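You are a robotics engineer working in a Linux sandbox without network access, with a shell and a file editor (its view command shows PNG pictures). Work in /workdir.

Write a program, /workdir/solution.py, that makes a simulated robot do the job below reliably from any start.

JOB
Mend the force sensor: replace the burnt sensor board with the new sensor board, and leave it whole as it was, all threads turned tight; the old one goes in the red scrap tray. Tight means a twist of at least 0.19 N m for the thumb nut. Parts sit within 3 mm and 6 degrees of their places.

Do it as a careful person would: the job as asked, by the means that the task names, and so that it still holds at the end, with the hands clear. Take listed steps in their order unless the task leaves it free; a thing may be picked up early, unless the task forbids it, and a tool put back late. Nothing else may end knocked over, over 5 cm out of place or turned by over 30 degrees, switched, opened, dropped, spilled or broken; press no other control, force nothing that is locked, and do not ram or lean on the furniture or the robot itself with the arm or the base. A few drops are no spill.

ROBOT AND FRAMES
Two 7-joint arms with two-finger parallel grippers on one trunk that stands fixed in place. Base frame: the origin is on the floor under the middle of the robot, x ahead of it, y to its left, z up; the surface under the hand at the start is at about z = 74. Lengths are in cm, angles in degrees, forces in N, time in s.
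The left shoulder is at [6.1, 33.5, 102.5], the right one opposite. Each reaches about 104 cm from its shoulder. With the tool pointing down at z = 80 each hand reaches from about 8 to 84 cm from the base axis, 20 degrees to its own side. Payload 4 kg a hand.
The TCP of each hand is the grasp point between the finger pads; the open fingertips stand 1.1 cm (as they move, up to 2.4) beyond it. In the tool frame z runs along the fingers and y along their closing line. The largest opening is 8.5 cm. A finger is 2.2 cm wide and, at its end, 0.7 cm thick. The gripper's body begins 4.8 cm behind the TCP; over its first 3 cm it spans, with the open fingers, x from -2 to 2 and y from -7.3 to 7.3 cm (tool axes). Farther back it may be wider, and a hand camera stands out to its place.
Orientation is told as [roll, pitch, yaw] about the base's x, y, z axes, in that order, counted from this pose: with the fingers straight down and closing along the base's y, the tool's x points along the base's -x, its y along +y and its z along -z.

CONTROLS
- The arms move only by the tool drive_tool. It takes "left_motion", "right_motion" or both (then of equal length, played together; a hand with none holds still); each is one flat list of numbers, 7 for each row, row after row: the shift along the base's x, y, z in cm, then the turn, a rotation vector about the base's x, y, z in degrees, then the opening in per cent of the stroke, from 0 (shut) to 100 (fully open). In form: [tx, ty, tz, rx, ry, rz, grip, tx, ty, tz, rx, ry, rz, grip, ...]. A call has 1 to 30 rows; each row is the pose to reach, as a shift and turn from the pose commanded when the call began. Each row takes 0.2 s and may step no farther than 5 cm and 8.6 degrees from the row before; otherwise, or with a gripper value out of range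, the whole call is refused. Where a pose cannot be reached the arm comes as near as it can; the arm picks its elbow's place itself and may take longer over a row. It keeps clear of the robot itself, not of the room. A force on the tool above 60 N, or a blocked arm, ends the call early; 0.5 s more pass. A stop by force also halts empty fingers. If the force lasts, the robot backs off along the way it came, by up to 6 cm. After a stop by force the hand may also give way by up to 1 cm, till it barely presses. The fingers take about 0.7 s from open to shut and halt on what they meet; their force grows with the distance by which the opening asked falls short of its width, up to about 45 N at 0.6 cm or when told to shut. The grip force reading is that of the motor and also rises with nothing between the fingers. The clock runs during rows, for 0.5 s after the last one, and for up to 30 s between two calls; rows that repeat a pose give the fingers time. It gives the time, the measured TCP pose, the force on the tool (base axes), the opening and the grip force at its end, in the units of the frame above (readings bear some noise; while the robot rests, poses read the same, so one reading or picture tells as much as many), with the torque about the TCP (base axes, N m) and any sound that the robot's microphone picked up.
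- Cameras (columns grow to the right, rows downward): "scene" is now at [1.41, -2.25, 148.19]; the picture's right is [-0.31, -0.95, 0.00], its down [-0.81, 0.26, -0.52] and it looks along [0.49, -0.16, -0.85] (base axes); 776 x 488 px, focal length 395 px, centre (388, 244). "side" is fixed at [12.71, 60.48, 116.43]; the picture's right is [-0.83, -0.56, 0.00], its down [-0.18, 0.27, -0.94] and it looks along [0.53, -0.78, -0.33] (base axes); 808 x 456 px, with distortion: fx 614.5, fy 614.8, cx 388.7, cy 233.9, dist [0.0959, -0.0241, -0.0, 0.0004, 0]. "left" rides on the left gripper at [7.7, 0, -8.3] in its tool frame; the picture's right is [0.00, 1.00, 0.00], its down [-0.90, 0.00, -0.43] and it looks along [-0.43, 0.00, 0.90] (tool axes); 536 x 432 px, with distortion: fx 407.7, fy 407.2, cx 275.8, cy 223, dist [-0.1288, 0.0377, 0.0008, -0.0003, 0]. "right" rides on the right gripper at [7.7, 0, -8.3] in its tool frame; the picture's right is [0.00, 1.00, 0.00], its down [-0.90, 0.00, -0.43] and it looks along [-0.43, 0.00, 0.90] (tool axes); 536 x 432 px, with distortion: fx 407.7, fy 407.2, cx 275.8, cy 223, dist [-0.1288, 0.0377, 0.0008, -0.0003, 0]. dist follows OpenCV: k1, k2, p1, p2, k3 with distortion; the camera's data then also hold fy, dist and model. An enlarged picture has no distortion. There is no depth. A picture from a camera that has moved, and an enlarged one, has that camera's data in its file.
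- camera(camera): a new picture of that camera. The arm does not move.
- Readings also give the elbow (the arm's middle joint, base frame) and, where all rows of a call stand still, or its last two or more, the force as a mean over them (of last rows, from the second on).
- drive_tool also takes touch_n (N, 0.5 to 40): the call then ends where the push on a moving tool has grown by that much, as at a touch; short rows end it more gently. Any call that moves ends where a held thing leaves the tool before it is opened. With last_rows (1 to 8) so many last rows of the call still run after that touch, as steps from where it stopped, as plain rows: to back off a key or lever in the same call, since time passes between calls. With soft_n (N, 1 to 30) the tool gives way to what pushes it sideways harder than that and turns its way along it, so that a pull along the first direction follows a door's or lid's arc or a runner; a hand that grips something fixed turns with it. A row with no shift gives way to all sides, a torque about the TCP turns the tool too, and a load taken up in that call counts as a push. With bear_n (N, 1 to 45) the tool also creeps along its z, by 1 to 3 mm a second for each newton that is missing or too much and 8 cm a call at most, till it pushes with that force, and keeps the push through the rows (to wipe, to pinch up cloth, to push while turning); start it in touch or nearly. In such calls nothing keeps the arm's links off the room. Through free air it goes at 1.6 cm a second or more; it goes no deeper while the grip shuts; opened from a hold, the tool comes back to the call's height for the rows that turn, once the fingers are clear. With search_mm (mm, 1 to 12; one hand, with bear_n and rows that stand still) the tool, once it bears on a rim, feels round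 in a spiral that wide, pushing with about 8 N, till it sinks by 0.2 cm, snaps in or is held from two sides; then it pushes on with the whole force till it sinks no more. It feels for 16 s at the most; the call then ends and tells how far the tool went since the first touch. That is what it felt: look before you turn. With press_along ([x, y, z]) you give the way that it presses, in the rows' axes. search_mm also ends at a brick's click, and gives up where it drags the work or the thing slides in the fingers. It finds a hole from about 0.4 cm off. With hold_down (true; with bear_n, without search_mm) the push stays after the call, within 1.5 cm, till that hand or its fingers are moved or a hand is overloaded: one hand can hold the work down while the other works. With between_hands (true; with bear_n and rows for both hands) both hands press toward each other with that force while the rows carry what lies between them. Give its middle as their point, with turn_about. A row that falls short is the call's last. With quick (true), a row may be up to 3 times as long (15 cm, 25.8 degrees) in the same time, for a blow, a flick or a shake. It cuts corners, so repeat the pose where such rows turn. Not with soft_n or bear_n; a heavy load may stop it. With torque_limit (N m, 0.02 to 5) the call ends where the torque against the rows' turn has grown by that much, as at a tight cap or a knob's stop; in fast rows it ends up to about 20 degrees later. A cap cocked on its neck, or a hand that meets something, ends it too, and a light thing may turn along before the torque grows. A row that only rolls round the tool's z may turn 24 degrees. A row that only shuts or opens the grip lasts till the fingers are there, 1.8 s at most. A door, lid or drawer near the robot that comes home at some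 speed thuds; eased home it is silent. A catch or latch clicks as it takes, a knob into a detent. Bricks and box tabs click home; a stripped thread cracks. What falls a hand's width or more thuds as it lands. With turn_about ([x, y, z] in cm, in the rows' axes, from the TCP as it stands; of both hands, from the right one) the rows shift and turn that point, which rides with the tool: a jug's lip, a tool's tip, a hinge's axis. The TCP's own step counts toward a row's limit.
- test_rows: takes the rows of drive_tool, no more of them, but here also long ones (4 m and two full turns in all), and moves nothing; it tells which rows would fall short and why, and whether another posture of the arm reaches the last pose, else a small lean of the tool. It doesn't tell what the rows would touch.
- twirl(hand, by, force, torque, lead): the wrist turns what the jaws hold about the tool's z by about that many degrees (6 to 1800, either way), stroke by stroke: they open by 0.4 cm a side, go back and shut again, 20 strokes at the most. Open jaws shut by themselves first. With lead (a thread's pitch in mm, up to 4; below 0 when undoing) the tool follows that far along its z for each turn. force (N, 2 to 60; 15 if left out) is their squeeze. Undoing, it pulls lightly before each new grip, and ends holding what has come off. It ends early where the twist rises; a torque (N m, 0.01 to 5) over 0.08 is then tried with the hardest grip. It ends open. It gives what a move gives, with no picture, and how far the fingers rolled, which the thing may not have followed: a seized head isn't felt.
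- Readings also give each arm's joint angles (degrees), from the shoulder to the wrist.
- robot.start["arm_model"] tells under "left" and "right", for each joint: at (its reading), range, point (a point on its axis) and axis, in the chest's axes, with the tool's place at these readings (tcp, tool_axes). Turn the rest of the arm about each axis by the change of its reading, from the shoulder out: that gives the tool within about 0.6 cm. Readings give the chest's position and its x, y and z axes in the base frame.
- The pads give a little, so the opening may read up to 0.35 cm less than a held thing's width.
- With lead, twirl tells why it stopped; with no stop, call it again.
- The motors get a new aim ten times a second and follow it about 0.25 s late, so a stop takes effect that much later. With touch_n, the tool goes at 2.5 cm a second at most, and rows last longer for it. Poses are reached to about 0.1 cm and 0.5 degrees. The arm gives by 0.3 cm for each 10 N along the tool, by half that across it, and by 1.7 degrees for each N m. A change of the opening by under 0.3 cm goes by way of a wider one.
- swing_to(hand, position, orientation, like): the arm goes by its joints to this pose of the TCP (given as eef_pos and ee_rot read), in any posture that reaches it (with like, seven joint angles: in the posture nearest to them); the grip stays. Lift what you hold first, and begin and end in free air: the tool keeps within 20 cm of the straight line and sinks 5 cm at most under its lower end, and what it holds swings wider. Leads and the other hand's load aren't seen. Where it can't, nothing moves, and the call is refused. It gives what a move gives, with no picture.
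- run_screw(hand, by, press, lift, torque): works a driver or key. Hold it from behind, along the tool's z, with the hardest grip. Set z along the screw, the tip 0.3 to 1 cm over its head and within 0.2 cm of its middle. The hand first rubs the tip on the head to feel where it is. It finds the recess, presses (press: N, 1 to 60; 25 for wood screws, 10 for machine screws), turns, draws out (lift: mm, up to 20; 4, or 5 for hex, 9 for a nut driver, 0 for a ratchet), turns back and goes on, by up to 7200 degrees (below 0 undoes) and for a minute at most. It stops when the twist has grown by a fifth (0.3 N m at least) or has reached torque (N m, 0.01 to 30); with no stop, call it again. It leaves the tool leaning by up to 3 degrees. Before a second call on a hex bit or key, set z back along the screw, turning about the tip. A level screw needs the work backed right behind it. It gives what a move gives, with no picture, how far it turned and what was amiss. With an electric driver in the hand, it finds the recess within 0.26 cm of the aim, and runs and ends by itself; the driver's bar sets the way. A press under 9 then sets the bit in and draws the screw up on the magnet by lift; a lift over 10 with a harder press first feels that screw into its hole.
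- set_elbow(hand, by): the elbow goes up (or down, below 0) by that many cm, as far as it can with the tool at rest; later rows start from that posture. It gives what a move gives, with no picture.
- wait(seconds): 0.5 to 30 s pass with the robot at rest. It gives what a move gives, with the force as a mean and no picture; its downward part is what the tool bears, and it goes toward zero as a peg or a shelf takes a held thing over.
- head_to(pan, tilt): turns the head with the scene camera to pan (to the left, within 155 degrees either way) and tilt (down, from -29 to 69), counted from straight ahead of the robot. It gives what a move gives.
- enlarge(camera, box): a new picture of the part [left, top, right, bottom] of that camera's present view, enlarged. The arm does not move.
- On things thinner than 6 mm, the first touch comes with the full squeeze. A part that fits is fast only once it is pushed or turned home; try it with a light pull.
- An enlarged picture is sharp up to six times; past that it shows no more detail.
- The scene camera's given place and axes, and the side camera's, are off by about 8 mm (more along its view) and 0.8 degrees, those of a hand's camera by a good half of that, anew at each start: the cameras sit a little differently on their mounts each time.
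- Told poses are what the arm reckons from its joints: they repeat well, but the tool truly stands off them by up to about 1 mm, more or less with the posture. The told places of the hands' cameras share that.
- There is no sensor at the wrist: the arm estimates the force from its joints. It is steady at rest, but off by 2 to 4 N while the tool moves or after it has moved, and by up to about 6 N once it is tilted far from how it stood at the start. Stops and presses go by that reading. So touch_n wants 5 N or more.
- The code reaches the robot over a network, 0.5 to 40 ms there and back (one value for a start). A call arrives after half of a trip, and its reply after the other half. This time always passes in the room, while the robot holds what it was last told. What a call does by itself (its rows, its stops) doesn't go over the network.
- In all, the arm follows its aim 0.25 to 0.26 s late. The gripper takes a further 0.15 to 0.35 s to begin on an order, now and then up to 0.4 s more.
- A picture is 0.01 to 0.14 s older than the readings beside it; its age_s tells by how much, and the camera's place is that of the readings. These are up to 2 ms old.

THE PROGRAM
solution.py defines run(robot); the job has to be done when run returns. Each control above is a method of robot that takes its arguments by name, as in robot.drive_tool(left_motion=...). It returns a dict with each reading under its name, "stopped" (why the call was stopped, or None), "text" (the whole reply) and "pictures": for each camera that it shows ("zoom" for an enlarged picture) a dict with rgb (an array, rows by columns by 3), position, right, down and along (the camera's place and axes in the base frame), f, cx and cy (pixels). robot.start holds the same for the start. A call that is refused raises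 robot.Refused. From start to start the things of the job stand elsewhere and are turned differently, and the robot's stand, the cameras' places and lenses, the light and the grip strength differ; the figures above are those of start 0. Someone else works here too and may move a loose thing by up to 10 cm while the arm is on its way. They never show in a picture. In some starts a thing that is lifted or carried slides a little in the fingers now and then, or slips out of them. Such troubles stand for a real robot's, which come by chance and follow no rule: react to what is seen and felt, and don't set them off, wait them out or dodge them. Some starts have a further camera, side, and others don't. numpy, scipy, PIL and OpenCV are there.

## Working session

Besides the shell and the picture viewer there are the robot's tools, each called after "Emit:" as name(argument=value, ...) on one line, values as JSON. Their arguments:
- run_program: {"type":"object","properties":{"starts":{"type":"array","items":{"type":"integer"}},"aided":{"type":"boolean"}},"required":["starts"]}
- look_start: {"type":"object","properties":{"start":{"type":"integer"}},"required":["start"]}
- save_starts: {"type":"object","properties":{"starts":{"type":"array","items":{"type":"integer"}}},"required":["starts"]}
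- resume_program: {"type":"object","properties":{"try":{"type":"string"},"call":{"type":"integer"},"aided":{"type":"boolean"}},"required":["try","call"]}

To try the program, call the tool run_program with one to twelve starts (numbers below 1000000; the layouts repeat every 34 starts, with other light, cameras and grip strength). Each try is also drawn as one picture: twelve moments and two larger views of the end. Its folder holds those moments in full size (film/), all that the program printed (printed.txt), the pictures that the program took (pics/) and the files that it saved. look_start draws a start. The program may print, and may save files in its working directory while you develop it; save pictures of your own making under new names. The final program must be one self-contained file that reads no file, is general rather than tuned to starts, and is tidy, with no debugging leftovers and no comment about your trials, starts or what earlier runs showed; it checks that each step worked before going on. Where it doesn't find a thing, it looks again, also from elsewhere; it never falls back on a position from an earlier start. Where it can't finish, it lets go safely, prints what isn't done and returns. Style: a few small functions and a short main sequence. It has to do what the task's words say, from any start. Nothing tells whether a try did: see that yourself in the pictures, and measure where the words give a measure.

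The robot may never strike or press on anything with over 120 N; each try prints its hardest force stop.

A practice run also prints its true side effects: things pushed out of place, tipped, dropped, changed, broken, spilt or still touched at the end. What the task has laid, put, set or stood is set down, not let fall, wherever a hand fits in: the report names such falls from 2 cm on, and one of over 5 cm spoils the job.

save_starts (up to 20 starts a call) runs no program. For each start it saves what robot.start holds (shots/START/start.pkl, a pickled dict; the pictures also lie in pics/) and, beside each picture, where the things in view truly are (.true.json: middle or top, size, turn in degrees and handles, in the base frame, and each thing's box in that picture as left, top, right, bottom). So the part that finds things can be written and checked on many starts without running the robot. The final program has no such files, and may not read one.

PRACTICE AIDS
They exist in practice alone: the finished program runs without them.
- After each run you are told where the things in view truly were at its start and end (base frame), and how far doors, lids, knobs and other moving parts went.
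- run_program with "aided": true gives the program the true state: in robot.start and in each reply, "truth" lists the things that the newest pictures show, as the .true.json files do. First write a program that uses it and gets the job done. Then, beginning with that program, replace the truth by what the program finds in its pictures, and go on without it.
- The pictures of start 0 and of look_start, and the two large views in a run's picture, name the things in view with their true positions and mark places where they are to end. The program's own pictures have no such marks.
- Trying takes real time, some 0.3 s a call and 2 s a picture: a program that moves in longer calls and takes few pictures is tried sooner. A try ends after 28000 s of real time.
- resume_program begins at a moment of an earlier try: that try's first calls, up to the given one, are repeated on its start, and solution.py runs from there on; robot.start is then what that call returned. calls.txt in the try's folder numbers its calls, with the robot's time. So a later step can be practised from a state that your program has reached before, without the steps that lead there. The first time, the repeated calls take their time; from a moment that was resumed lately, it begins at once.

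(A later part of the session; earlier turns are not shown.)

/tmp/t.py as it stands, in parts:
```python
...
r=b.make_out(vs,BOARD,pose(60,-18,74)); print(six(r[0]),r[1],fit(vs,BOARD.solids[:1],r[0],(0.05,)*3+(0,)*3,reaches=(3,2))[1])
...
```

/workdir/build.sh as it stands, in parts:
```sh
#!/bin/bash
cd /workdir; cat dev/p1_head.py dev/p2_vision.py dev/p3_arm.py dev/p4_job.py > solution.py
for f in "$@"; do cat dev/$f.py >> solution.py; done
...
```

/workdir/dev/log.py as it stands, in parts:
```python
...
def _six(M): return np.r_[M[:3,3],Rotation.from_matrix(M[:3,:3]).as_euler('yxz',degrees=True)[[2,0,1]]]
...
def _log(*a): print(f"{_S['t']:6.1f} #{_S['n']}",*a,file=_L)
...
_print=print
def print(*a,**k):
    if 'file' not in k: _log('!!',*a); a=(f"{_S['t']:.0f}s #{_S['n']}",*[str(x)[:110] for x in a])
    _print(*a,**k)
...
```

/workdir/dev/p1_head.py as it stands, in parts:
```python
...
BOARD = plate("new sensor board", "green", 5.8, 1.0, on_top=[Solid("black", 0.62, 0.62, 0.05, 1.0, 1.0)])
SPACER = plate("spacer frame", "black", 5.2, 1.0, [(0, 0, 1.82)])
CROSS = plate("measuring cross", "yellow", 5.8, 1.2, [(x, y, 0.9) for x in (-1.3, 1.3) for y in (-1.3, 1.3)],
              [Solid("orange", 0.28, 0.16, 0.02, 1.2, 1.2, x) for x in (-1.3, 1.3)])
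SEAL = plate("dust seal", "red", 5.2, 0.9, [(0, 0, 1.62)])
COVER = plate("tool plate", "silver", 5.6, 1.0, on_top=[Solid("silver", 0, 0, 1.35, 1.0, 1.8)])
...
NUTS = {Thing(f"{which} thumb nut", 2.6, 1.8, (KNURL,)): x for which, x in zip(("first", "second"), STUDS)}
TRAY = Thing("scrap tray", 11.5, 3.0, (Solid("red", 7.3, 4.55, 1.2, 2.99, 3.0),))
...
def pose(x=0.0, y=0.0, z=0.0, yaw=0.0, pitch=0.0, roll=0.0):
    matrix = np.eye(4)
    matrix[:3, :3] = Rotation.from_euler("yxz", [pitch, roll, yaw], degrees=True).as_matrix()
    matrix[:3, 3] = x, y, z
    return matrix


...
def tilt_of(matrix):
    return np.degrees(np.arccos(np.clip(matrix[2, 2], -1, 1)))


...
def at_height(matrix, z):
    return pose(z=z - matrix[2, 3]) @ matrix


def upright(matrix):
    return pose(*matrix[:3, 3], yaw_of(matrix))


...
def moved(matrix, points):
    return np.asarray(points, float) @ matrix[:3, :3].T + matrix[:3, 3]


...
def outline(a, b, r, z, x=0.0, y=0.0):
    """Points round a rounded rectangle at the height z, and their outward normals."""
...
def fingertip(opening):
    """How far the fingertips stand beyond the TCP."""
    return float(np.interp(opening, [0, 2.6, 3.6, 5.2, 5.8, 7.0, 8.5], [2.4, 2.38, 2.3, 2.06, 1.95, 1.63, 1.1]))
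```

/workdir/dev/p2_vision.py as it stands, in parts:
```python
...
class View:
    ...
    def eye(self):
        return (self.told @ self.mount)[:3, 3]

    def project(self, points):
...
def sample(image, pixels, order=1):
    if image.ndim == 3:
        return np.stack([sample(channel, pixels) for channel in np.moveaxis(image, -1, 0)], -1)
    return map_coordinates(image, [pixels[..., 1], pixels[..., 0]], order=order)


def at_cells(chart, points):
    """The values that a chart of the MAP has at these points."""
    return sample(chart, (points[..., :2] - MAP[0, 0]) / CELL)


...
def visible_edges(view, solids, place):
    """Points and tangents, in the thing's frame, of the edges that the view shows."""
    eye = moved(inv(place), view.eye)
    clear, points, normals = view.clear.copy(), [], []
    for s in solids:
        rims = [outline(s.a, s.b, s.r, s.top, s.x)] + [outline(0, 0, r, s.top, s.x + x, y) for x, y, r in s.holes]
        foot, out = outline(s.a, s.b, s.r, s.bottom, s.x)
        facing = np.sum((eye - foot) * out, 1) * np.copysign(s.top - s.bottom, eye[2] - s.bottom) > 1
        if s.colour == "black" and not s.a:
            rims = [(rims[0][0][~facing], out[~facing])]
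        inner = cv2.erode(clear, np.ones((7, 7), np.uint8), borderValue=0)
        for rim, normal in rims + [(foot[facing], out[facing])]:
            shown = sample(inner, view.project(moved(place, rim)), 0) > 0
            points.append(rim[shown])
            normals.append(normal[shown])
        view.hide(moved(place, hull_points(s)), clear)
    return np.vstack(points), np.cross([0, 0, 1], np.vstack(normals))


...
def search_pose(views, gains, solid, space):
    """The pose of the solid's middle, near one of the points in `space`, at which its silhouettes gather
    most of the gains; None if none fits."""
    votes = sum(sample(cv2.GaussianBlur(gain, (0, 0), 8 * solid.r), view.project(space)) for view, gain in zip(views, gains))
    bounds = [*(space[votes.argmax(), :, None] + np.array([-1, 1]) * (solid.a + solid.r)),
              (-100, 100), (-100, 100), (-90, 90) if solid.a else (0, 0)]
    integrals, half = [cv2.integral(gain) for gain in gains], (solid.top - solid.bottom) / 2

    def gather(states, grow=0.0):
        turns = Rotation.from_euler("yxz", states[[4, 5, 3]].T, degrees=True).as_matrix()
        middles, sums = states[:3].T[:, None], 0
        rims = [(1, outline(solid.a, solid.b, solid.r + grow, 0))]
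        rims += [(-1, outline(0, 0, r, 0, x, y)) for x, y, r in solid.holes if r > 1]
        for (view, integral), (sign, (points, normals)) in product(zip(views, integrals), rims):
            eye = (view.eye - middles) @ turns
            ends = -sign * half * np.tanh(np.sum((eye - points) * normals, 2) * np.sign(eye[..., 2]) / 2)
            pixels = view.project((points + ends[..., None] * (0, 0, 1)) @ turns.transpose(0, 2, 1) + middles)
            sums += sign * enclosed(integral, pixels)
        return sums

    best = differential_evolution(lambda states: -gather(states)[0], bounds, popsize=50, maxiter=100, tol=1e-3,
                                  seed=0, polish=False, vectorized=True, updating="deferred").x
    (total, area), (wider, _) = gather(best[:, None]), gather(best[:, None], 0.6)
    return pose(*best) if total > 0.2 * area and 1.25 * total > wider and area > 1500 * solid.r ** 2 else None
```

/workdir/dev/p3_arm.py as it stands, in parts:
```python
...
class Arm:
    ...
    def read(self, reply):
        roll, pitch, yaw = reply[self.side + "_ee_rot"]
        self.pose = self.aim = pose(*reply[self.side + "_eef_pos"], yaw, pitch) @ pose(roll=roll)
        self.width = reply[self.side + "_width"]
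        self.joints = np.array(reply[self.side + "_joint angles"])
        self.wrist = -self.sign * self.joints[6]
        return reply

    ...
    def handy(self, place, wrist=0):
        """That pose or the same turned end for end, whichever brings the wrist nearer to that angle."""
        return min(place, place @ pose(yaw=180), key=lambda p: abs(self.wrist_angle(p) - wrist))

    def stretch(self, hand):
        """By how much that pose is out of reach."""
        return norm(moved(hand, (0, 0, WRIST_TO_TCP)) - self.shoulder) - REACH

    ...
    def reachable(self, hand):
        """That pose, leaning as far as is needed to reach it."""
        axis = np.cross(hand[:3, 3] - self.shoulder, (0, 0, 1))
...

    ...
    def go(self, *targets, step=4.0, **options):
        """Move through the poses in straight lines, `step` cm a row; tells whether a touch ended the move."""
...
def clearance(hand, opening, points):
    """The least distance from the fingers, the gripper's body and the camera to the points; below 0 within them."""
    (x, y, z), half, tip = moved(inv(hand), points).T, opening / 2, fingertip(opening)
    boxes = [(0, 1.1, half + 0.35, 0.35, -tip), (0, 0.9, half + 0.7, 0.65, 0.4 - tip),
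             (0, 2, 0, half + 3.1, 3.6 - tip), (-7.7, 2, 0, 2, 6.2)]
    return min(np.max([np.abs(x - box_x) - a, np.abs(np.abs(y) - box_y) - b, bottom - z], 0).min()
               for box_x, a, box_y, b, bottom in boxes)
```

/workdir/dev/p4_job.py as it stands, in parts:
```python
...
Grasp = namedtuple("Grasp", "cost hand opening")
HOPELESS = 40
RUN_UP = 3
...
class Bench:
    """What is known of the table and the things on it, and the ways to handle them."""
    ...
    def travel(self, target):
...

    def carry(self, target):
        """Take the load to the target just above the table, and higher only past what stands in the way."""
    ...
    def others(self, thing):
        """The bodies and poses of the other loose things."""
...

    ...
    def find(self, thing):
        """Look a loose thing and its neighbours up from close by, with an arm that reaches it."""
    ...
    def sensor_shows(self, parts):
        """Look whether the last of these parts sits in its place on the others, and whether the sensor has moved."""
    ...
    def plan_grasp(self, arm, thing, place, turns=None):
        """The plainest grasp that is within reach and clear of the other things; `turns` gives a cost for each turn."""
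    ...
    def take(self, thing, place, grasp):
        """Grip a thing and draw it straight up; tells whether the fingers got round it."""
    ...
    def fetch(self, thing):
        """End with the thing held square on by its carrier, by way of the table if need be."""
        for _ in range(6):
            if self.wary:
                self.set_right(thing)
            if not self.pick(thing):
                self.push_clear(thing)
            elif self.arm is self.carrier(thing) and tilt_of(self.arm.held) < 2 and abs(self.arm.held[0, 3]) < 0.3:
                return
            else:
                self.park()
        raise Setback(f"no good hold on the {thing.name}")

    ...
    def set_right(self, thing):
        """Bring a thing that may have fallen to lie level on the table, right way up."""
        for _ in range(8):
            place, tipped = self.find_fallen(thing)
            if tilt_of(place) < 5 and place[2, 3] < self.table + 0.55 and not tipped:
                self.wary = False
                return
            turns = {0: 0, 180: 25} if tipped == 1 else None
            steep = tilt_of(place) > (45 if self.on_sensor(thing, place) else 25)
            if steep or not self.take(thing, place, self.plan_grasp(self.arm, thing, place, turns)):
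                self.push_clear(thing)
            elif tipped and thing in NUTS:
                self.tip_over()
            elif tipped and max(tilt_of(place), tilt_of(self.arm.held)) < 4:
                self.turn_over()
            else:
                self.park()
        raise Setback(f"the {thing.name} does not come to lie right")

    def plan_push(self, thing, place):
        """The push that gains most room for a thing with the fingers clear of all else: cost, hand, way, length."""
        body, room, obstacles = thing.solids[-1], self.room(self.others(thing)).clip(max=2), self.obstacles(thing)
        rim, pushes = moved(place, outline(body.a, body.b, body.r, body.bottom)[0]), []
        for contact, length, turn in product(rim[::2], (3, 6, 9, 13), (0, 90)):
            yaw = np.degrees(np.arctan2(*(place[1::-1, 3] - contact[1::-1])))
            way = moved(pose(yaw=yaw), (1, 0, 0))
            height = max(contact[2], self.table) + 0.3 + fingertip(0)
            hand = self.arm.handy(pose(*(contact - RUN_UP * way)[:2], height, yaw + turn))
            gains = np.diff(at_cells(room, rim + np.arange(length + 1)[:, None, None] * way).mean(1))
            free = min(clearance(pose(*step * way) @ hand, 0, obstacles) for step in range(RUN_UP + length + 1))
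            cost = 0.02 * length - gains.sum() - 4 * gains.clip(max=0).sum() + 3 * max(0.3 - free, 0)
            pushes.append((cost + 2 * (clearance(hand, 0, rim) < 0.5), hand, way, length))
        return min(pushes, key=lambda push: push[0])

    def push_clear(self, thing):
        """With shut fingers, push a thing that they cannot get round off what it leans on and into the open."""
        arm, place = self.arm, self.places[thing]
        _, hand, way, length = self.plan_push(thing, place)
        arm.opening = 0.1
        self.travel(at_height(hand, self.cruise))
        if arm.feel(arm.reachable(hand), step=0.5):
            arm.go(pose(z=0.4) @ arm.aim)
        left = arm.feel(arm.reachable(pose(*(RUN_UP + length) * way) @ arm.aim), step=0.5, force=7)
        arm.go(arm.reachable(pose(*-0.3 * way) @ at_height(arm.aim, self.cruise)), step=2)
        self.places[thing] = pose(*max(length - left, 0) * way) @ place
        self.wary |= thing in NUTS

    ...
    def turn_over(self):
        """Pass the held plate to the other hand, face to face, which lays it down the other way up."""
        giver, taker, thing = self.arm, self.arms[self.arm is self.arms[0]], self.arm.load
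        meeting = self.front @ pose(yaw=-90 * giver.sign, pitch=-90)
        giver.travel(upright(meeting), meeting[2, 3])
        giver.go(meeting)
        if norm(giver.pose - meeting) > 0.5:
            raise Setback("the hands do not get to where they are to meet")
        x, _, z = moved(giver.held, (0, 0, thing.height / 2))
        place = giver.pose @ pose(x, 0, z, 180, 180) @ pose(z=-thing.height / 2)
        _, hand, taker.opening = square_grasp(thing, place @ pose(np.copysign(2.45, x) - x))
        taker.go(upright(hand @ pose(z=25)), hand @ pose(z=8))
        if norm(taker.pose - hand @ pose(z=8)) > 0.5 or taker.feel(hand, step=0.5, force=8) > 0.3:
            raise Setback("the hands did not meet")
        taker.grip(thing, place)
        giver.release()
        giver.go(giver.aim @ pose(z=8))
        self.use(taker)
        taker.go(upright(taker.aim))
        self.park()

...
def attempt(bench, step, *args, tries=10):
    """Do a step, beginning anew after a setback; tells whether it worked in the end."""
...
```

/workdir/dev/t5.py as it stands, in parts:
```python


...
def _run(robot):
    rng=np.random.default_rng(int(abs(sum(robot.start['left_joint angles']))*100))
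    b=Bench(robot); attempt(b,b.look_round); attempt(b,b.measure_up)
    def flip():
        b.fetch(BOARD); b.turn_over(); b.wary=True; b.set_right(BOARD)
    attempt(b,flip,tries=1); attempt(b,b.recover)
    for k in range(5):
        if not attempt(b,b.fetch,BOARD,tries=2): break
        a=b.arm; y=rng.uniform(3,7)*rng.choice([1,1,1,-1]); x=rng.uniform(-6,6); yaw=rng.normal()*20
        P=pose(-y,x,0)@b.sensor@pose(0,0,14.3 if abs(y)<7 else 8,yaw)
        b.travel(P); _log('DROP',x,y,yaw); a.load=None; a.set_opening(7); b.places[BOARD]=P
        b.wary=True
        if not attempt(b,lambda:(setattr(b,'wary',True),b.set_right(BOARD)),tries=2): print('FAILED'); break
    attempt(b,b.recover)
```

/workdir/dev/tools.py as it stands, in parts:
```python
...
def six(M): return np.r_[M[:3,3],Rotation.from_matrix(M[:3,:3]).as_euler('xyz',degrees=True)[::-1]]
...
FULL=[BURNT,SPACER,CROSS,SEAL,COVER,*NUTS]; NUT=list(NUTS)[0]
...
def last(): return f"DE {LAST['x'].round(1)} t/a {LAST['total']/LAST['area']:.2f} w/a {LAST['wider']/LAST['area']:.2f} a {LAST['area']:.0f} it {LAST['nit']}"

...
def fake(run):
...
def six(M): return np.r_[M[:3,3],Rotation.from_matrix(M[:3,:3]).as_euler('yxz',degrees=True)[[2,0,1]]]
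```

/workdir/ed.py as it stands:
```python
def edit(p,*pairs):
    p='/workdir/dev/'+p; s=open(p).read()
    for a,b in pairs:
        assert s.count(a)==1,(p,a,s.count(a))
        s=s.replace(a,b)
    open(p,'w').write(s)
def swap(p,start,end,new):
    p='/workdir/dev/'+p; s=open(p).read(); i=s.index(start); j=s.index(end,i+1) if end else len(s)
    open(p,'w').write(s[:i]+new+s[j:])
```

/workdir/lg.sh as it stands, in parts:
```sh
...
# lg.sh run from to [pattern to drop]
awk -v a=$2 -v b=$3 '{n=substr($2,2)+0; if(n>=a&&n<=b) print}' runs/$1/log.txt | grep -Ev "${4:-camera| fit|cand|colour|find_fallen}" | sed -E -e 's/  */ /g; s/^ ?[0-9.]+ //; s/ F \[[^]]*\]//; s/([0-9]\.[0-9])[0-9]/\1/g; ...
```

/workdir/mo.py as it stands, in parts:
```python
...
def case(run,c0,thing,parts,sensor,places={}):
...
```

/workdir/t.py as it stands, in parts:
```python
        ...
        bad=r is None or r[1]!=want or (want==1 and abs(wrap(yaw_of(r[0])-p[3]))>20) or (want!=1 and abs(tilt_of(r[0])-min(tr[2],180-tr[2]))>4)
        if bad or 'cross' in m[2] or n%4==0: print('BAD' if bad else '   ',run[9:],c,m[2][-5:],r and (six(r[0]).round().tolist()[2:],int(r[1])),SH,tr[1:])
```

```bash
cd /workdir; raw(){ awk -v a=$2 -v b=$3 '{n=substr($2,2)+0; if(n>=a&&n<=b) print}' runs/$1/log.txt | grep -E "drive" | sed -E 's/  */ /g; s/^ ?[0-9.]+ //; s/([0-9]\.[0-9])[0-9]/\1/g; s/,//g' | cut -c1-190; echo; }; raw 021_start18 207 212; raw 021_start18 253 257; raw 021_start12 156 169; raw 021_start12 286 288; raw 021_start12 304 304; raw 021_start20 44 51; raw 021_start16 92 97
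```

```text
#207 drive l 3 [47.9 7.6 88.3] [0.0 0.2 88.2] w 0.0 28.9 F [0.2 -1.3 -1.3] j [-12 91 54]
#208 drive l 22 {'touch_n': 6} [47.9 7.6 77.3] [0.0 0.2 88.2] w 0.0 29.0 F [0.1 -0.5 -0.4] j [-9 97 53]
#209 drive l 30 {'touch_n': 7} [47.9 6.2 77.3] [-0.1 0.4 88.3] w 0.0 28.7 F [-1.3 0.8 0.6] j [-9 96 51] TOUCH
#210 drive l 30 {'touch_n': 7} [47.9 6.2 77.3] [-0.3 0.4 88.4] w 0.0 29.5 F [-1.9 1.8 0.5] j [-9 96 51] TOUCH
#211 drive l 6 [47.9 6.4 88.3] [0.1 -0.1 88.3] w 0.0 29.3 F [-1.3 0.4 -1.3] j [-12 90 53]
#212 drive l 11 [36.0 45.9 101.8] [0.3 -0.2 89.8] w 0.0 28.3 F [-0.1 -0.3 -0.3] j [0 107 113]

#253 drive l 3 [48.3 -8.7 88.2] [0.2 -0.3 98.3] w 0.0 26.2 F [-1.5 0.0 -1.1] j [-14 66 30]
#254 drive l 24 {'touch_n': 6} [48.3 -8.6 76.7] [0.2 -0.2 98.3] w 0.0 25.8 F [-1.0 -0.1 1.1] j [-13 72 28]
#255 drive l 24 {'touch_n': 7} [47.9 -7.0 76.7] [-0.1 -0.3 98.0] w 0.0 26.2 F [0.7 -1.8 -0.9] j [-13 76 29] TOUCH
#256 drive l 30 {'touch_n': 7} [47.9 -6.9 76.7] [-0.4 -0.5 97.9] w 0.0 26.0 F [-1.0 -1.6 -0.1] j [-13 76 29] TOUCH
#257 drive l 6 [48.1 -7.1 88.2] [0.2 0.1 98.3] w 0.0 26.0 F [0.4 -0.7 0.2] j [-15 69 30]

#156 drive r 28 [47.9 -0.0 92.2] [0.2 0.0 90.1] w 5.8 36.9 F [1.6 -3.5 -0.5] j [27 79 -114]
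#157 drive r 11 [48.0 -0.0 92.3] [-79.9 -90.0 169.7] w 5.8 36.7 F [-3.0 2.0 1.3] j [-42 109 -14]
#158 drive l 30 [47.9 15.9 94.7] [0.4 -65.5 -90.3] w 7.0 0.0 F [1.8 0.2 -2.0] j [-7 109 -32]
#159 drive l 3 [48.0 11.3 94.8] [60.5 -90.0 -150.7] w 7.0 0.2 F [0.9 1.2 -3.7] j [-16 108 -17]
#160 drive l 17 {'touch_n': 8} [48.0 3.4 94.9] [62.1 -90.0 -152.2] w 7.0 0.0 F [1.6 0.0 -1.7] j [-20 110 -14]
#161 drive l 1 [48.0 3.4 94.9] [109.2 -90.0 160.5] w 5.8 35.7 F [0.9 -0.8 -2.6] j [-20 110 -15]
#162 drive r 1 [48.0 -0.0 92.3] [-107.4 -90.0 -162.7] w 6.6 0.0 F [-1.4 0.5 2.2] j [-42 109 -14]
#163 drive r 2 [48.0 -8.0 92.3] [-81.1 -90.0 170.8] w 6.6 0.0 F [-2.9 1.7 2.3] j [-37 108 -19]
#164 drive r 30 [37.1 -42.5 101.1] [-2.1 7.9 -106.3] w 6.6 0.0 F [1.5 1.6 0.1] j [-56 105 88]
#165 drive r 3 [35.9 -45.9 102.0] [0.1 0.0 -90.0] w 6.6 0.1 F [0.9 1.6 0.3] j [-58 105 103]
#167 drive l 11 [48.1 3.3 94.9] [-0.1 -0.2 -90.1] w 5.8 36.9 F [0.8 0.3 -0.6] j [27 81 -112]
#169 drive l 28 [50.1 -6.2 80.2] [-0.3 -0.1 173.0] w 0.0 29.8 F [0.8 -1.0 -1.5] j [-2 72 -36] stopped in row 19 (left hand): the held thing left the tool; the commanded pose is now the measu

#286 drive l 1 [57.4 5.7 76.1] [0.1 -0.1 47.1] w 5.8 36.7 F [0.3 -0.2 0.1] j [-17 75 92]
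#287 drive l 6 {'touch_n': 20} [57.4 5.8 79.0] [0.2 -0.1 47.1] w 5.8 36.9 F [0.2 -1.1 -2.1] j [-18 74 93]
#288 drive l 30 [49.0 0.6 92.3] [0.1 -0.1 -116.1] w 0.0 27.7 F [1.1 -1.0 -1.6] j [26 78 -87] heard: thud stopped in row 30 (left hand): the held thing left the tool; the commanded pose is no

#304 drive l 11 [49.2 0.4 92.3] [-0.2 -0.2 -118.4] w 1.9 2.3 F [0.8 -1.1 0.2] j [25 77 -86] heard: thud stopped in row 9 (left hand): the held thing left the tool; the commanded pose is now 

#44 drive l 1 [47.9 3.3 94.7] [10.9 -89.7 -100.9] w 5.8 42.5 F [4.1 3.7 -3.7] j [-14 110 -13]
#45 drive r 1 [48.0 0.0 92.2] [45.7 -90.0 44.3] w 6.6 0.0 F [0.2 3.1 2.4] j [-32 109 -12]
#46 drive r 2 [48.0 -7.9 92.2] [19.3 -89.9 70.5] w 6.6 0.1 F [-1.0 1.5 2.4] j [-28 108 -16]
#47 drive r 30 [37.0 -42.5 101.1] [-2.1 7.8 -106.7] w 6.6 0.0 F [0.3 0.0 0.7] j [-33 106 95]
#48 drive r 3 [35.9 -45.9 102.0] [0.0 0.0 -89.6] w 6.6 0.0 F [1.2 1.0 0.2] j [-33 106 110]
#50 drive l 11 [48.0 3.3 94.7] [0.0 0.0 -89.9] w 5.8 42.6 F [-1.1 -0.1 -1.8] j [32 82 -110]
#51 drive l 28 [48.9 -4.9 80.1] [-0.3 -0.2 -166.5] w 0.0 33.9 F [-0.6 -0.7 -1.2] j [7 77 -50] stopped in row 16 (left hand): the held thing left the tool; the commanded pose is now the measu

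#92 drive l 30 [37.1 42.5 101.1] [2.3 7.8 106.7] w 6.6 0.1 F [-1.8 0.2 1.6] j [-90 105 60]
#93 drive l 3 [35.9 46.0 102.0] [-0.2 0.2 89.8] w 6.6 0.1 F [0.5 -0.4 0.5] j [-95 105 73]
#95 drive r 11 [48.0 -3.3 94.8] [-0.1 -0.1 89.9] w 5.8 37.9 F [0.8 0.6 -1.3] j [33 82 -110]
#97 drive r 28 [48.0 -3.2 80.0] [0.5 -0.3 92.4] w 0.0 30.7 F [0.2 0.4 -0.4] j [27 91 -102] heard: thud stopped in row 7 (right hand): the held thing left the tool; the commanded pose is now 
```

```bash
cd /workdir && python3 - <<'E'
from ed import *
edit('p2_vision.py',('''        rims = [outline(s.a, s.b, s.r, s.top, s.x)] + [outline(0, 0, r, s.top, s.x + x, y) for x, y, r in s.holes]
        foot, out = outline(s.a, s.b, s.r, s.bottom, s.x)
        facing = np.sum((eye - foot) * out, 1) * np.copysign(s.top - s.bottom, eye[2] - s.bottom) > 1
''','''        near, far = (s.top, s.bottom) if eye[2] > s.bottom else (s.bottom, s.top)
        rims = [outline(s.a, s.b, s.r, near, s.x)] + [outline(0, 0, r, near, s.x + x, y) for x, y, r in s.holes]
        foot, out = outline(s.a, s.b, s.r, far, s.x)
        facing = np.sum((eye - foot) * out, 1) * (s.top - s.bottom) > 1
'''))
edit('p4_job.py',("        giver.travel(upright(meeting), meeting[2, 3])\n","        self.carry(upright(meeting))\n"),
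('''            if steep or not self.take(thing, place, self.plan_grasp(self.arm, thing, place, turns)):
''','''            spot = place @ pose(1.2 if tipped and thing not in NUTS else 0)
            if steep or not self.take(thing, place, self.plan_grasp(self.arm, thing, spot, turns)):
'''))
E
cat > t2.py <<'E'
exec(open('mo.py').read().split("if __name__")[0])
for c in (75,83): case('021_start20',c,BOARD,FULL,(69.5,-10,73.95,-90)); print(last())
case('019_start20',1076,SEAL,[BOARD]+FULL[1:3],(69.5,-10,73.95,-90))
E
python3 t2.py
cat > dev/t6.py <<'E'


# ---- DEV: push forces
def _run(robot):
    b=Bench(robot); attempt(b,b.look_round); attempt(b,b.measure_up)
    for opening,turn,z in ((0.1,0,0.3),(0.1,90,0.3),(3,0,0.3),(0.1,0,0.65)):
        p=b.find(BOARD); a=b.arm
        if (p@pose(5))[0,3]>p[0,3]: p=p@pose(yaw=180)
        h=a.handy(p@pose(-8,0,z+2.4,turn)); way=p[:3,0]; a.opening=opening
        b.travel(pose(z=2)@h); a.go(h,step=.5); _log('PUSH',opening,turn,z,way)
        for k in range(3): a.go(pose(*1.0*way)@a.aim,step=.25)
        for f in (7,12): a.go(pose(*1.5*way)@a.aim,step=.25,touch_n=f)
        a.go(at_height(a.aim,b.cruise))
    b.find(BOARD)
    a=b.arm; h=a.handy(pose(7)@b.sensor@pose(0,0,2.7)); way=np.array([-1.,0,0]); a.opening=.1
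    b.travel(pose(z=2)@h); a.go(a.reachable(h),step=.5); _log('PUSH sensor')
    for k in range(4): a.go(pose(*1.0*way)@a.aim,step=.25)
    for f in (12,18): a.go(pose(*1.*way)@a.aim,step=.25,touch_n=f)
    a.go(at_height(a.aim,b.cruise))
    _print(b.sensor_shows(b.parts),_six(b.sensor))
E
./build.sh log t6
```

```text
021_start20 75  board None [] a 0.00 w/a -0.00 a 1363 it 100 ([62.9, -8.4, 76.9], -83.0, 90)] 2.6
DE [ 61.1 -23.5  89.4 -70.1  27.4  30.6] t/a 0.00 w/a -0.00 a 1363 it 100
021_start20 83  board None [] a 0.00 w/a -0.00 a 2454 it 100 ([62.9, -8.4, 76.9], -83.0, 90)] 2.5
DE [ 57.2 -26.1  89.9 -42.5  -9.7  10.6] t/a 0.00 w/a -0.00 a 2454 it 100
019_start20 1076 t seal ([64.4, -6.6, 76.6, 53.6, -36.9, -89.3], 0) [0.8, 0.59, 0.3, 0.16, 0.14] /a 0.71 w/a 0.48 a 16639 it 80 ([63.9, -6.7, 76.6], 91.0, 90)] 3.3
1362 solution.py
```

Emit:
run_program(starts=[18], aided=true)

```text
start 18: the program ran to its end; ended at 153 s after 86 calls; force stops 0; side effects: none; picture: runs/022_start18/film.png
truly, at the start (base frame, cm): new sensor board middle [56.5, -16.5, 74.5], turned -34.0 degrees; spacer frame middle [54.5, 0.0, 78.5], turned -90.0 degrees; measuring cross middle [54.5, 0.0, 79.6], turned -90.0 degrees; dust seal middle [54.5, 0.0, 80.6], turned -90.0 degrees; tool plate middle [54.5, 0.0, 82.0], turned -90.0 degrees; thumb nut middle [54.5, 3.8, 83.0], turned -90.0 degrees; thumb nut middle [54.5, -3.8, 83.0], turned -90.0 degrees; burnt sensor board middle [54.5, 0.0, 77.5], turned -90.0 degrees; red scrap tray top [66.0, 30.0, 74.4], turned -90.0 degrees; sensor housing middle [54.5, 0.0, 78.5], turned -90.0 degrees; red scrap tray middle [66.0, 30.0, 75.5], turned -90.0 degrees
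truly, at the end (base frame, cm): new sensor board middle [56.5, -16.5, 74.5], turned -34.0 degrees; spacer frame middle [51.1, 0.2, 78.5], turned -90.0 degrees; measuring cross middle [51.1, 0.2, 79.6], turned -90.0 degrees; dust seal middle [51.1, 0.2, 80.6], turned -90.0 degrees; tool plate middle [51.1, 0.2, 82.0], turned -90.0 degrees; thumb nut middle [51.1, 4.0, 83.0], turned -90.0 degrees; thumb nut middle [51.1, -3.6, 83.0], turned -90.0 degrees; burnt sensor board middle [51.1, 0.2, 77.5], turned -90.0 degrees; red scrap tray top [66.0, 30.0, 74.4], turned -90.0 degrees; sensor housing middle [51.1, 0.2, 78.5], turned -90.0 degrees; leaflet middle [81.4, -4.4, 87.3], turned -89.0 degrees; red scrap tray middle [66.0, 30.0, 75.5], turned -90.0 degrees; tennis ball middle [71.2, -34.2, 77.7], turned -91.0 degrees
True [51.08  0.17 73.98 89.44  0.    0.  ]
real 160
```

```bash
cd /workdir && grep -A6 -E "PUSH" runs/022_start18/log.txt | sed -E 's/  */ /g; s/^ ?[0-9.]+ //; s/,//g; s/j \[[^]]*\]//' | cut -c1-150; grep -E "recognise|track" runs/022_start18/log.txt | sed -E 's/  */ /g' | cut -c1-190
```

```text
#33 PUSH 0.1 0 0.3 [-0.83 0.56 0. ]
#34 drive l 4 [62.13 -20.33 78.26] [1.5 9.7 146.3] w 0.0 29.0 F [-0.4 -0.4 -2.5] 
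#35 drive l 4 [61.3 -19.8 78.39] [1.5 9.7 146.3] w 0.0 29.1 F [-0.9 0.2 -2.4] 
#36 drive l 4 [60.48 -19.18 78.27] [1.5 9.7 146.3] w 0.0 28.9 F [0.0 -0.9 -1.0] 
#37 drive l 6 {'touch_n': 7} [59.24 -18.38 78.26] [1.5 9.7 146.3] w 0.0 29.4 F [0.4 0.1 0.1] 
#38 drive l 6 {'touch_n': 12} [57.99 -17.56 78.31] [1.5 9.7 146.3] w 0.0 29.0 F [1.1 -2.2 -0.2] 
#39 drive l 3 [57.96 -17.51 88.28] [1.5 9.7 146.3] w 0.0 29.0 F [0.3 -0.6 -0.3] 
--
#43 PUSH 0.1 90 0.3 [-0.83 0.56 0. ]
#44 drive l 4 [62.09 -20.19 78.23] [-9.5 1.3 55.6] w 0.0 28.1 F [0.3 0.6 -0.1] 
#45 drive l 4 [61.26 -19.67 78.21] [-9.4 1.3 55.6] w 0.0 27.8 F [1.3 -0.9 -0.4] 
#46 drive l 4 [60.42 -19.1 78.19] [-9.4 1.3 55.6] w 0.0 27.7 F [0.2 -2.2 -1.0] 
#47 drive l 7 {'touch_n': 7} [59.16 -18.32 78.22] [-9.5 1.3 55.6] w 0.0 27.8 F [-0.9 -0.9 0.3] 
#48 drive l 7 {'touch_n': 12} [57.98 -17.41 78.21] [-9.4 1.3 55.6] w 0.0 27.8 F [0.3 -1.6 -0.8] 
#49 drive l 3 [57.89 -17.42 88.27] [-9.4 1.4 55.6] w 0.0 28.2 F [-0.7 0.8 -1.9] 
--
#53 PUSH 3 0 0.3 [-0.83 0.56 0. ]
#54 drive l 5 [62.14 -20.32 78.25] [1.5 9.7 146.0] w 3.0 0.1 F [0.1 -0.7 -0.5] 
#55 drive l 5 [61.33 -19.81 78.28] [1.5 9.7 146.0] w 3.0 0.1 F [1.3 -0.5 -0.9] 
#56 drive l 5 [60.53 -19.25 78.33] [1.5 9.7 146.0] w 3.0 0.1 F [0.7 0.4 -0.4] 
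#57 drive l 6 {'touch_n': 7} [59.28 -18.44 78.28] [1.5 9.7 146.0] w 3.0 0.0 F [0.7 -0.1 -0.8] 
#58 drive l 6 {'touch_n': 12} [57.99 -17.59 78.31] [1.5 9.7 146.0] w 3.0 0.1 F [0.4 -0.5 -1.4] 
#59 drive l 3 [58.05 -17.55 88.16] [1.5 9.7 146.0] w 3.0 0.1 F [-0.2 -1.4 -2.2] 
--
#63 PUSH 0.1 0 0.65 [-0.83 0.56 0. ]
#64 drive l 5 [62.15 -20.29 78.59] [1.5 9.5 146.0] w 0.0 28.7 F [-0.2 -0.9 -1.4] 
#65 drive l 5 [61.26 -19.75 78.6] [1.5 9.5 146.0] w 0.0 29.1 F [0.1 -0.8 -0.4] 
#66 drive l 5 [60.44 -19.19 78.62] [1.5 9.5 146.0] w 0.0 29.0 F [0.8 -0.3 -1.1] 
#67 drive l 7 {'touch_n': 7} [59.21 -18.33 78.58] [1.5 9.5 146.0] w 0.0 29.4 F [0.8 0.0 -1.7] 
#68 drive l 7 {'touch_n': 12} [57.97 -17.52 78.62] [1.5 9.5 146.0] w 0.0 28.8 F [1.3 -1.5 -1.5] 
#69 drive l 3 [58.02 -17.48 88.26] [1.5 9.5 146.0] w 0.0 29.0 F [-1.1 -1.1 -0.5] 
--
#73 PUSH sensor
#74 drive l 4 [61.56 -0.06 77.88] [1.1 0.5 89.7] w 0.0 19.4 F [18.4 -3.3 11.0] 
#75 drive l 4 [60.76 -0.06 78.4] [1.4 0.5 89.8] w 0.0 19.6 F [20.4 -3.6 16.4] 
#76 drive l 4 [59.9 -0.07 78.85] [1.7 0.5 89.8] w 0.0 19.2 F [20.7 -1.8 23.7] 
#77 drive l 4 [59.02 -0.04 79.25] [1.7 0.7 89.8] w 0.0 19.6 F [20.7 -1.3 28.6] 
#78 drive l 4 {'touch_n': 12} [58.85 -0.06 79.51] [-0.2 0.7 89.9] w 0.0 19.4 F [30.1 -3.1 28.7] 
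#79 drive l 4 {'touch_n': 18} [57.84 0.01 79.48] [0.0 0.8 89.7] w 0.0 19.6 F [31.1 -1.4 29.9] 
 73.9 #31 recognise new sensor board -> [ 56.5 -16.51 73.98 145.8 0. 0. ] [([56.5, -16.5, 74.5], -34.0, 0)]
 88.2 #41 recognise new sensor board -> [ 56.42 -16.44 73.98 145.85 0. 0. ] [([56.5, -16.5, 74.5], -34.0, 0)]
 105.7 #51 recognise new sensor board -> [ 56.53 -16.51 73.98 145.75 0. 0. ] [([56.5, -16.5, 74.5], -34.0, 0)]
 120.3 #61 recognise new sensor board -> [ 56.53 -16.5 73.98 145.85 0. 0. ] [([56.5, -16.5, 74.5], -34.0, 0)]
 134.5 #71 recognise new sensor board -> [ 56.41 -16.62 73.98 145.71 0. 0. ] [([56.5, -16.5, 74.5], -34.0, 0)]
 149.3 #82 track_sensor [burnt sensor board,spacer frame,measuring cross,dust seal] -> True [51. 0.2 73.98 89.53 0. 0. ]
 151.1 #84 track_sensor [burnt sensor board,spacer frame,measuring cross,dust seal] -> True [51.04 0.18 73.98 89.71 0. 0. ]
 152.5 #86 track_sensor [burnt sensor board,spacer frame,measuring cross,dust seal] -> True [51.08 0.17 73.98 89.44 0. 0. ]
```

```bash
cd /workdir && python3 - <<'E'
from ed import *
edit('p2_vision.py',('''    votes = sum(sample(cv2.GaussianBlur(gain, (0, 0), 8 * solid.r), view.project(space)) for view, gain in zip(views, gains))
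''','''    votes = sum(np.sqrt(sample(cv2.GaussianBlur(gain.clip(0), (0, 0), 8 * solid.r), view.project(space)))
                for view, gain in zip(views, gains))
'''))
edit('p3_arm.py',('''(0, 0.9, half + 0.7, 0.65, 0.4 - tip),
             (0, 2, 0, half + 3.1, 3.6 - tip), (-7.7, 2, 0, 2, 6.2)]''','''(0, 0.9, half + 0.7, 0.65, 0.4 - tip), (0, 2, 0, half + 3.1, 3.6 - tip),
             (0, 2, 0, 6.6, 6 - tip), (0, 3.8, 0, 3.8, 6.5), (-7.7, 2, 0, 2, 6.2)]'''))
edit('t6.py',("attempt(b,b.measure_up)\n","attempt(b,b.measure_up); b.fitter=b.arms[0]\n"))
swap('t6.py',"    a=b.arm; h=a.handy(pose(7)",None,'')
E
python3 t2.py; ./build.sh log t6
```

```text
021_start20 75  board ([63.4, -8.4, 76.9, 124.5, 152.6, 89.9], 0) [0.91, 0.28, 0.91, 0.19, 0.22, 0.46] a 0.54 w/a 0.36 a 19730 it 100 ([62.9, -8.4, 76.9], -83.0, 90)] 3.1
DE [ 62.7  -8.5  77.  -99.3  16.   84.3] t/a 0.54 w/a 0.36 a 19730 it 100
021_start20 83  board ([63.4, -8.4, 76.8, -107.3, 24.2, 89.3], 2) [0.83, 0.39, 0.67, 0.21, 0.27, 0.06] /a 0.45 w/a 0.25 a 20485 it 92 ([62.9, -8.4, 76.9], -83.0, 90)] 2.9
DE [ 62.9  -8.5  76.9 -89.9   7.1  88.4] t/a 0.45 w/a 0.25 a 20485 it 92
019_start20 1076 t seal ([63.5, -6.6, 76.6, 53.0, 142.4, -89.3], 0) [0.8, 0.43, 0.45, 0.14, 0.16] /a 0.71 w/a 0.48 a 16637 it 94 ([63.9, -6.7, 76.6], 91.0, 90)] 3.7
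1357 solution.py
```

Emit:
run_program(starts=[18], aided=true)

```text
start 18: the program ran to its end; ended at 148 s after 72 calls; force stops 0; side effects: none; picture: runs/023_start18/film.png
truly, at the start (base frame, cm): new sensor board middle [56.5, -16.5, 74.5], turned -34.0 degrees; spacer frame middle [54.5, 0.0, 78.5], turned -90.0 degrees; measuring cross middle [54.5, 0.0, 79.6], turned -90.0 degrees; dust seal middle [54.5, 0.0, 80.6], turned -90.0 degrees; tool plate middle [54.5, 0.0, 82.0], turned -90.0 degrees; thumb nut middle [54.5, 3.8, 83.0], turned -90.0 degrees; thumb nut middle [54.5, -3.8, 83.0], turned -90.0 degrees; burnt sensor board middle [54.5, 0.0, 77.5], turned -90.0 degrees; red scrap tray top [66.0, 30.0, 74.4], turned -90.0 degrees; sensor housing middle [54.5, 0.0, 78.5], turned -90.0 degrees; red scrap tray middle [66.0, 30.0, 75.5], turned -90.0 degrees
truly, at the end (base frame, cm): new sensor board middle [41.6, -6.3, 74.5], turned -35.0 degrees; spacer frame middle [54.5, 0.0, 78.5], turned -90.0 degrees; measuring cross middle [54.5, 0.0, 79.6], turned -90.0 degrees; dust seal middle [54.5, 0.0, 80.6], turned -90.0 degrees; tool plate middle [54.5, 0.0, 82.0], turned -90.0 degrees; thumb nut middle [54.5, 3.8, 83.0], turned -90.0 degrees; thumb nut middle [54.5, -3.8, 83.0], turned -90.0 degrees; burnt sensor board middle [54.5, 0.0, 77.5], turned -90.0 degrees; red scrap tray top [66.0, 30.0, 74.4], turned -90.0 degrees; sensor housing middle [54.5, 0.0, 78.5], turned -90.0 degrees; leaflet middle [81.4, -4.4, 87.3], turned -89.0 degrees; tennis ball middle [71.2, -34.2, 77.7], turned -91.0 degrees; white dish middle [71.2, -34.2, 75.2], turned -91.0 degrees; red scrap tray middle [66.0, 30.0, 75.5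], turned -90.0 degrees
real 131
```

```bash
cd /workdir && grep -A5 -E "PUSH" runs/023_start18/log.txt | sed -E 's/  */ /g; s/^ ?[0-9.]+ //; s/,//g; s/j \[[^]]*\]//' | cut -c1-150; grep -E "recognise|track" runs/023_start18/log.txt | sed -E 's/.*\] \[/[/g' | cut -c1-190
```

```text
#34 PUSH 0.1 0 0.3 [-0.84 0.55 0. ]
#35 drive r 4 [62.42 -20.26 76.73] [0.2 -0.1 146.9] w 0.0 25.6 F [0.0 0.9 1.3] 
#36 drive r 4 [61.61 -19.66 76.71] [0.2 -0.1 146.9] w 0.0 25.6 F [0.2 0.6 0.9] 
#37 drive r 4 [60.74 -19.11 76.69] [0.2 -0.1 146.9] w 0.0 25.5 F [0.0 0.3 1.2] 
#38 drive r 7 {'touch_n': 7} [59.48 -18.29 76.73] [0.2 -0.1 146.9] w 0.0 25.7 F [-0.3 0.6 1.1] 
#39 drive r 7 {'touch_n': 12} [58.18 -17.48 76.68] [0.2 -0.1 146.9] w 0.0 25.6 F [-0.2 -0.7 1.1] 
--
#44 PUSH 0.1 90 0.3 [-0.83 0.55 0. ]
#45 drive r 4 [58.45 -17.76 76.72] [-0.2 -0.2 -123.7] w 0.0 27.5 F [0.3 -0.4 1.8] 
#46 drive r 4 [57.61 -17.16 76.76] [-0.2 -0.2 -123.7] w 0.0 27.9 F [0.5 -0.2 2.8] 
#47 drive r 4 [56.76 -16.63 76.78] [-0.1 -0.1 -123.7] w 0.0 27.6 F [0.3 0.6 4.6] 
#48 drive r 7 {'touch_n': 7} [55.51 -15.83 76.79] [-0.1 -0.1 -123.8] w 0.0 27.9 F [0.8 0.1 3.7] 
#49 drive r 7 {'touch_n': 12} [54.25 -14.96 76.79] [-0.2 -0.2 -123.8] w 0.0 27.8 F [1.0 -0.9 4.2] 
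--
#54 PUSH 3 0 0.3 [-0.83 0.56 0. ]
#55 drive r 5 [54.78 -15.27 76.67] [0.0 0.2 145.8] w 3.04 0.0 F [-0.1 -0.8 0.6] 
#56 drive r 5 [53.93 -14.63 76.71] [0.0 0.2 145.8] w 3.04 0.0 F [0.6 0.0 1.0] 
#57 drive r 5 [53.14 -14.14 76.69] [0.0 0.2 145.8] w 3.04 0.1 F [0.1 -0.5 1.2] 
#58 drive r 7 {'touch_n': 7} [51.84 -13.28 76.72] [0.0 0.2 145.8] w 3.04 0.0 F [0.0 0.3 1.1] 
#59 drive r 7 {'touch_n': 12} [50.6 -12.45 76.62] [0.0 0.2 145.8] w 3.04 0.1 F [0.6 1.1 1.9] 
--
#64 PUSH 0.1 0 0.65 [-0.82 0.57 0. ]
#65 drive r 4 [51.23 -12.93 77.04] [-0.1 -0.1 145.0] w 0.0 28.0 F [0.7 0.7 0.2] 
#66 drive r 4 [50.34 -12.3 77.04] [-0.1 -0.1 145.0] w 0.0 27.6 F [0.5 1.0 0.9] 
#67 drive r 4 [49.54 -11.72 77.02] [-0.1 -0.1 145.0] w 0.0 27.3 F [0.8 0.7 1.0] 
#68 drive r 6 {'touch_n': 7} [48.24 -10.86 77.01] [-0.1 -0.1 145.0] w 0.0 28.1 F [0.1 0.1 1.1] 
#69 drive r 6 {'touch_n': 12} [47.06 -10.07 77.03] [-0.1 -0.1 145.0] w 0.0 27.9 F [0.8 0.6 0.8] 
[([56.5, -16.5, 74.5], -34.0, 0)]
[([52.6, -13.9, 74.5], -34.0, 0)]
[([49.0, -11.5, 74.5], -35.0, 0)]
[([45.4, -9.0, 74.5], -35.0, 0)]
[([41.6, -6.3, 74.5], -35.0, 0)]
```

```bash
cd /workdir && python3 - <<'E'
from ed import *
swap('p4_job.py','    def plan_push','    def push_clear','''    def plan_push(self, thing, place):
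        """The push that gains most room for a thing, or topples it, with the hand clear of all else."""
        body, room, obstacles = thing.solids[-1], self.room(self.others(thing)).clip(max=2), self.obstacles(thing)
        rim, pushes = moved(place, outline(body.a, body.b, body.r, body.bottom)[0]), []
        contacts = [(point, place[:3, 3] - point, 0) for point in rim[::2]]
        if tilt_of(place) > 80:
            contacts += [(place[:3, 3] + (0, 0, 1.5), side * place[:3, 2], 1) for side in (-1, 1)]
        for (point, (x, y, _), merit), length, turn in product(contacts, (3, 6, 9, 13), (0, 45, 90, 135)):
            way, height = np.array([x, y, 0]) / np.hypot(x, y), max(point[2], self.table) + 0.3 + fingertip(0)
            hand = self.arm.handy(pose(*(point - RUN_UP * way)[:2], height, np.degrees(np.arctan2(y, x)) + turn))
            gains = np.diff(at_cells(room, rim + np.arange(length + 1)[:, None, None] * way).mean(1))
            free = min(clearance(hand, 0, obstacles - step * way) for step in range(RUN_UP + length + 1))
            cost = (0.02 * length - merit - gains.sum() - 4 * gains.clip(max=0).sum() + 0.1 * max(self.arm.stretch(hand), 0)
                    + 3 * max(0.3 - free, 0) + 2 * (clearance(hand, 0, rim) < 0.5))
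            pushes.append(Push(cost, hand, way, length))
        return min(pushes, key=lambda push: push.cost)

''')
edit('p4_job.py',('HOPELESS = 40','Push = namedtuple("Push", "cost hand way length")\nHOPELESS = 40'))
E
sed -i "s/if bad or 'cross' in m\[2\] or n%4==0:/if bad:/" t.py; python3 t.py
cat > t3.py <<'E'
exec(open('dev/tools.py').read())
def pp(run,S,parts,thing,p,places={}):
    b=fake(run); b.sensor=pose(*S); b.parts=parts; b.places={TRAY:b.places[TRAY],**{k:pose(*v) for k,v in places.items()}}; b.arm=b.fitter
    t=time.time(); r=b.plan_push(thing,pose(*p)); print(round(r.cost,2),six(r.hand).round(1)[:4],r.way.round(1),r.length,round(time.time()-t,1),'grasp',round(b.plan_grasp(b.arm,thing,pose(*p)).cost))
pp('021_start18',(54.5,0,74,90),FULL,BOARD,(47.7,-.8,74.6,88,-.4,-12.7))
pp('021_start18',(54.5,0,74,90),FULL,BOARD,(47.1,-.4,74,88))
pp('021_start20',(69.5,-10,74,90),FULL,BOARD,(63.4,-8.4,76.9,124.5,152.6,89.9))
pp('021_start20',(69.5,-10,74,90),FULL,BOARD,(58.4,-8.4,76.9,124.5,152.6,89.9))
pp('021_start20',(69.5,-10,74,90),FULL[:3],SEAL,(65.84,-6.68,76.34,91.18,1.38,-64.24))
pp('018_start11',(64.4,0,74,90),[],BOARD,(59.27,.9,75.49,-90.81,.53,34.67))
pp('019_start21',(64.5,0,74,90),FULL[:1],SPACER,(57.4,-.1,74.9,88.3,.7,23.8),{CROSS:(54.2,2.5,74,89),COVER:(55.5,-7.9,74,97)})
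pp('019_start21',(64.5,0,74,90),FULL[:5],NUT,(59,1,74.15,90))
pp('019_start21',(64.5,0,74,90),FULL[:5],NUT,(64.5,7,75,90))
E
python3 t3.py
```

```text
BAD 21 296 cross None [25, 20, 27, 21, 22, 24] (-91.0, 180)
BAD 24 508 b nut None [46, 42, 53] (87.0, 0)
-0.01 [  51.1   -7.9   77.8 -154. ] [-0.4  0.9  0. ] 6 1.5 grasp 40
0.03 [47.3 -8.9 76.7 46.2] [-0.  1.  0.] 3 1.5 grasp 40
-0.14 [  64.4  -16.6   78.4 -172.9] [-0.1  1.   0. ] 6 1.6 grasp 0
-0.94 [  55.4   -8.8   81.1 -172.9] [1.  0.1 0. ] 3 1.5 grasp 0
-0.13 [ 67.9  -0.6  81.3 161.1] [-0.3 -0.9  0. ] 13 1.3 grasp 7
-1.36 [64.6  0.4 79.8 85. ] [-1.   0.1  0. ] 6 1.3 grasp 0
-1.94 [ 56.   -8.1  78.  169.8] [0.2 1.  0. ] 13 1.3 grasp 43
-0.33 [ 59.   -3.2  77.3 180. ] [0. 1. 0.] 9 0.6 grasp 2
0.72 [ 60.3   6.3  78.1 -80. ] [1.  0.2 0. ] 9 0.6 grasp 6
```

```bash
cd /workdir && python3 - <<'E'
from ed import *
edit('p4_job.py',('''        for (point, (x, y, _), merit), length, turn in product(contacts, (3, 6, 9, 13), (0, 45, 90, 135)):
            way, height = np.array([x, y, 0]) / np.hypot(x, y), max(point[2], self.table) + 0.3 + fingertip(0)
            hand = self.arm.handy(pose(*(point - RUN_UP * way)[:2], height, np.degrees(np.arctan2(y, x)) + turn))
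''','''        for (point, (x, y, _), merit), length, turn, pitch in product(contacts, (4, 8, 13), (0, 45, 90, 135), (0, 16)):
            way, height = np.array([x, y, 0]) / np.hypot(x, y), max(point[2], self.table) + 0.3 + 0.015 * pitch
            tip = self.arm.handy(pose(*(point - RUN_UP * way)[:2], height, np.degrees(np.arctan2(y, x)) + turn))
            hand = tip @ pose(pitch=pitch) @ pose(z=fingertip(0))
'''),("cost = (0.02 * length - merit","cost = (0.02 * length + 0.002 * pitch - merit"))
edit('t5.py',("    attempt(b,flip,tries=1); attempt(b,b.recover)\n",""),("y=rng.uniform(3,7)*rng.choice([1,1,1,-1])","y=rng.uniform(5,7.5)*rng.choice([1,1,1,1,-1])"),("range(5)","range(6)"),("tries=2): print","tries=4): print"))
E
python3 t3.py; ./build.sh log t5
```

```text
-0.67 [  51.7   -6.8   78.  -141.3] [-0.6  0.8  0. ] 4 2.1 grasp 40
-0.35 [  48.4   -8.6   76.8 -166.2] [-0.2  1.   0. ] 8 2.0 grasp 40
-0.13 [  64.4  -16.6   78.4 -172.9] [-0.1  1.   0. ] 4 2.1 grasp 0
-0.92 [  61.4   -8.    81.1 -172.9] [-1.  -0.1  0. ] 4 2.0 grasp 0
-0.96 [ 67.    0.1  81.2 164.8] [-0.3 -1.   0. ] 13 1.8 grasp 7
-1.4 [64.6  0.4 79.8 85. ] [-1.   0.1  0. ] 4 1.8 grasp 0
-1.94 [ 56.   -8.1  78.  169.8] [0.2 1.  0. ] 13 2.0 grasp 43
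-0.52 [ 58.3  -3.2  77.4 180. ] [0. 1. 0.] 13 0.9 grasp 2
0.7 [ 60.3   6.3  78.1 -80. ] [1.  0.2 0. ] 8 0.8 grasp 6
1363 solution.py
```

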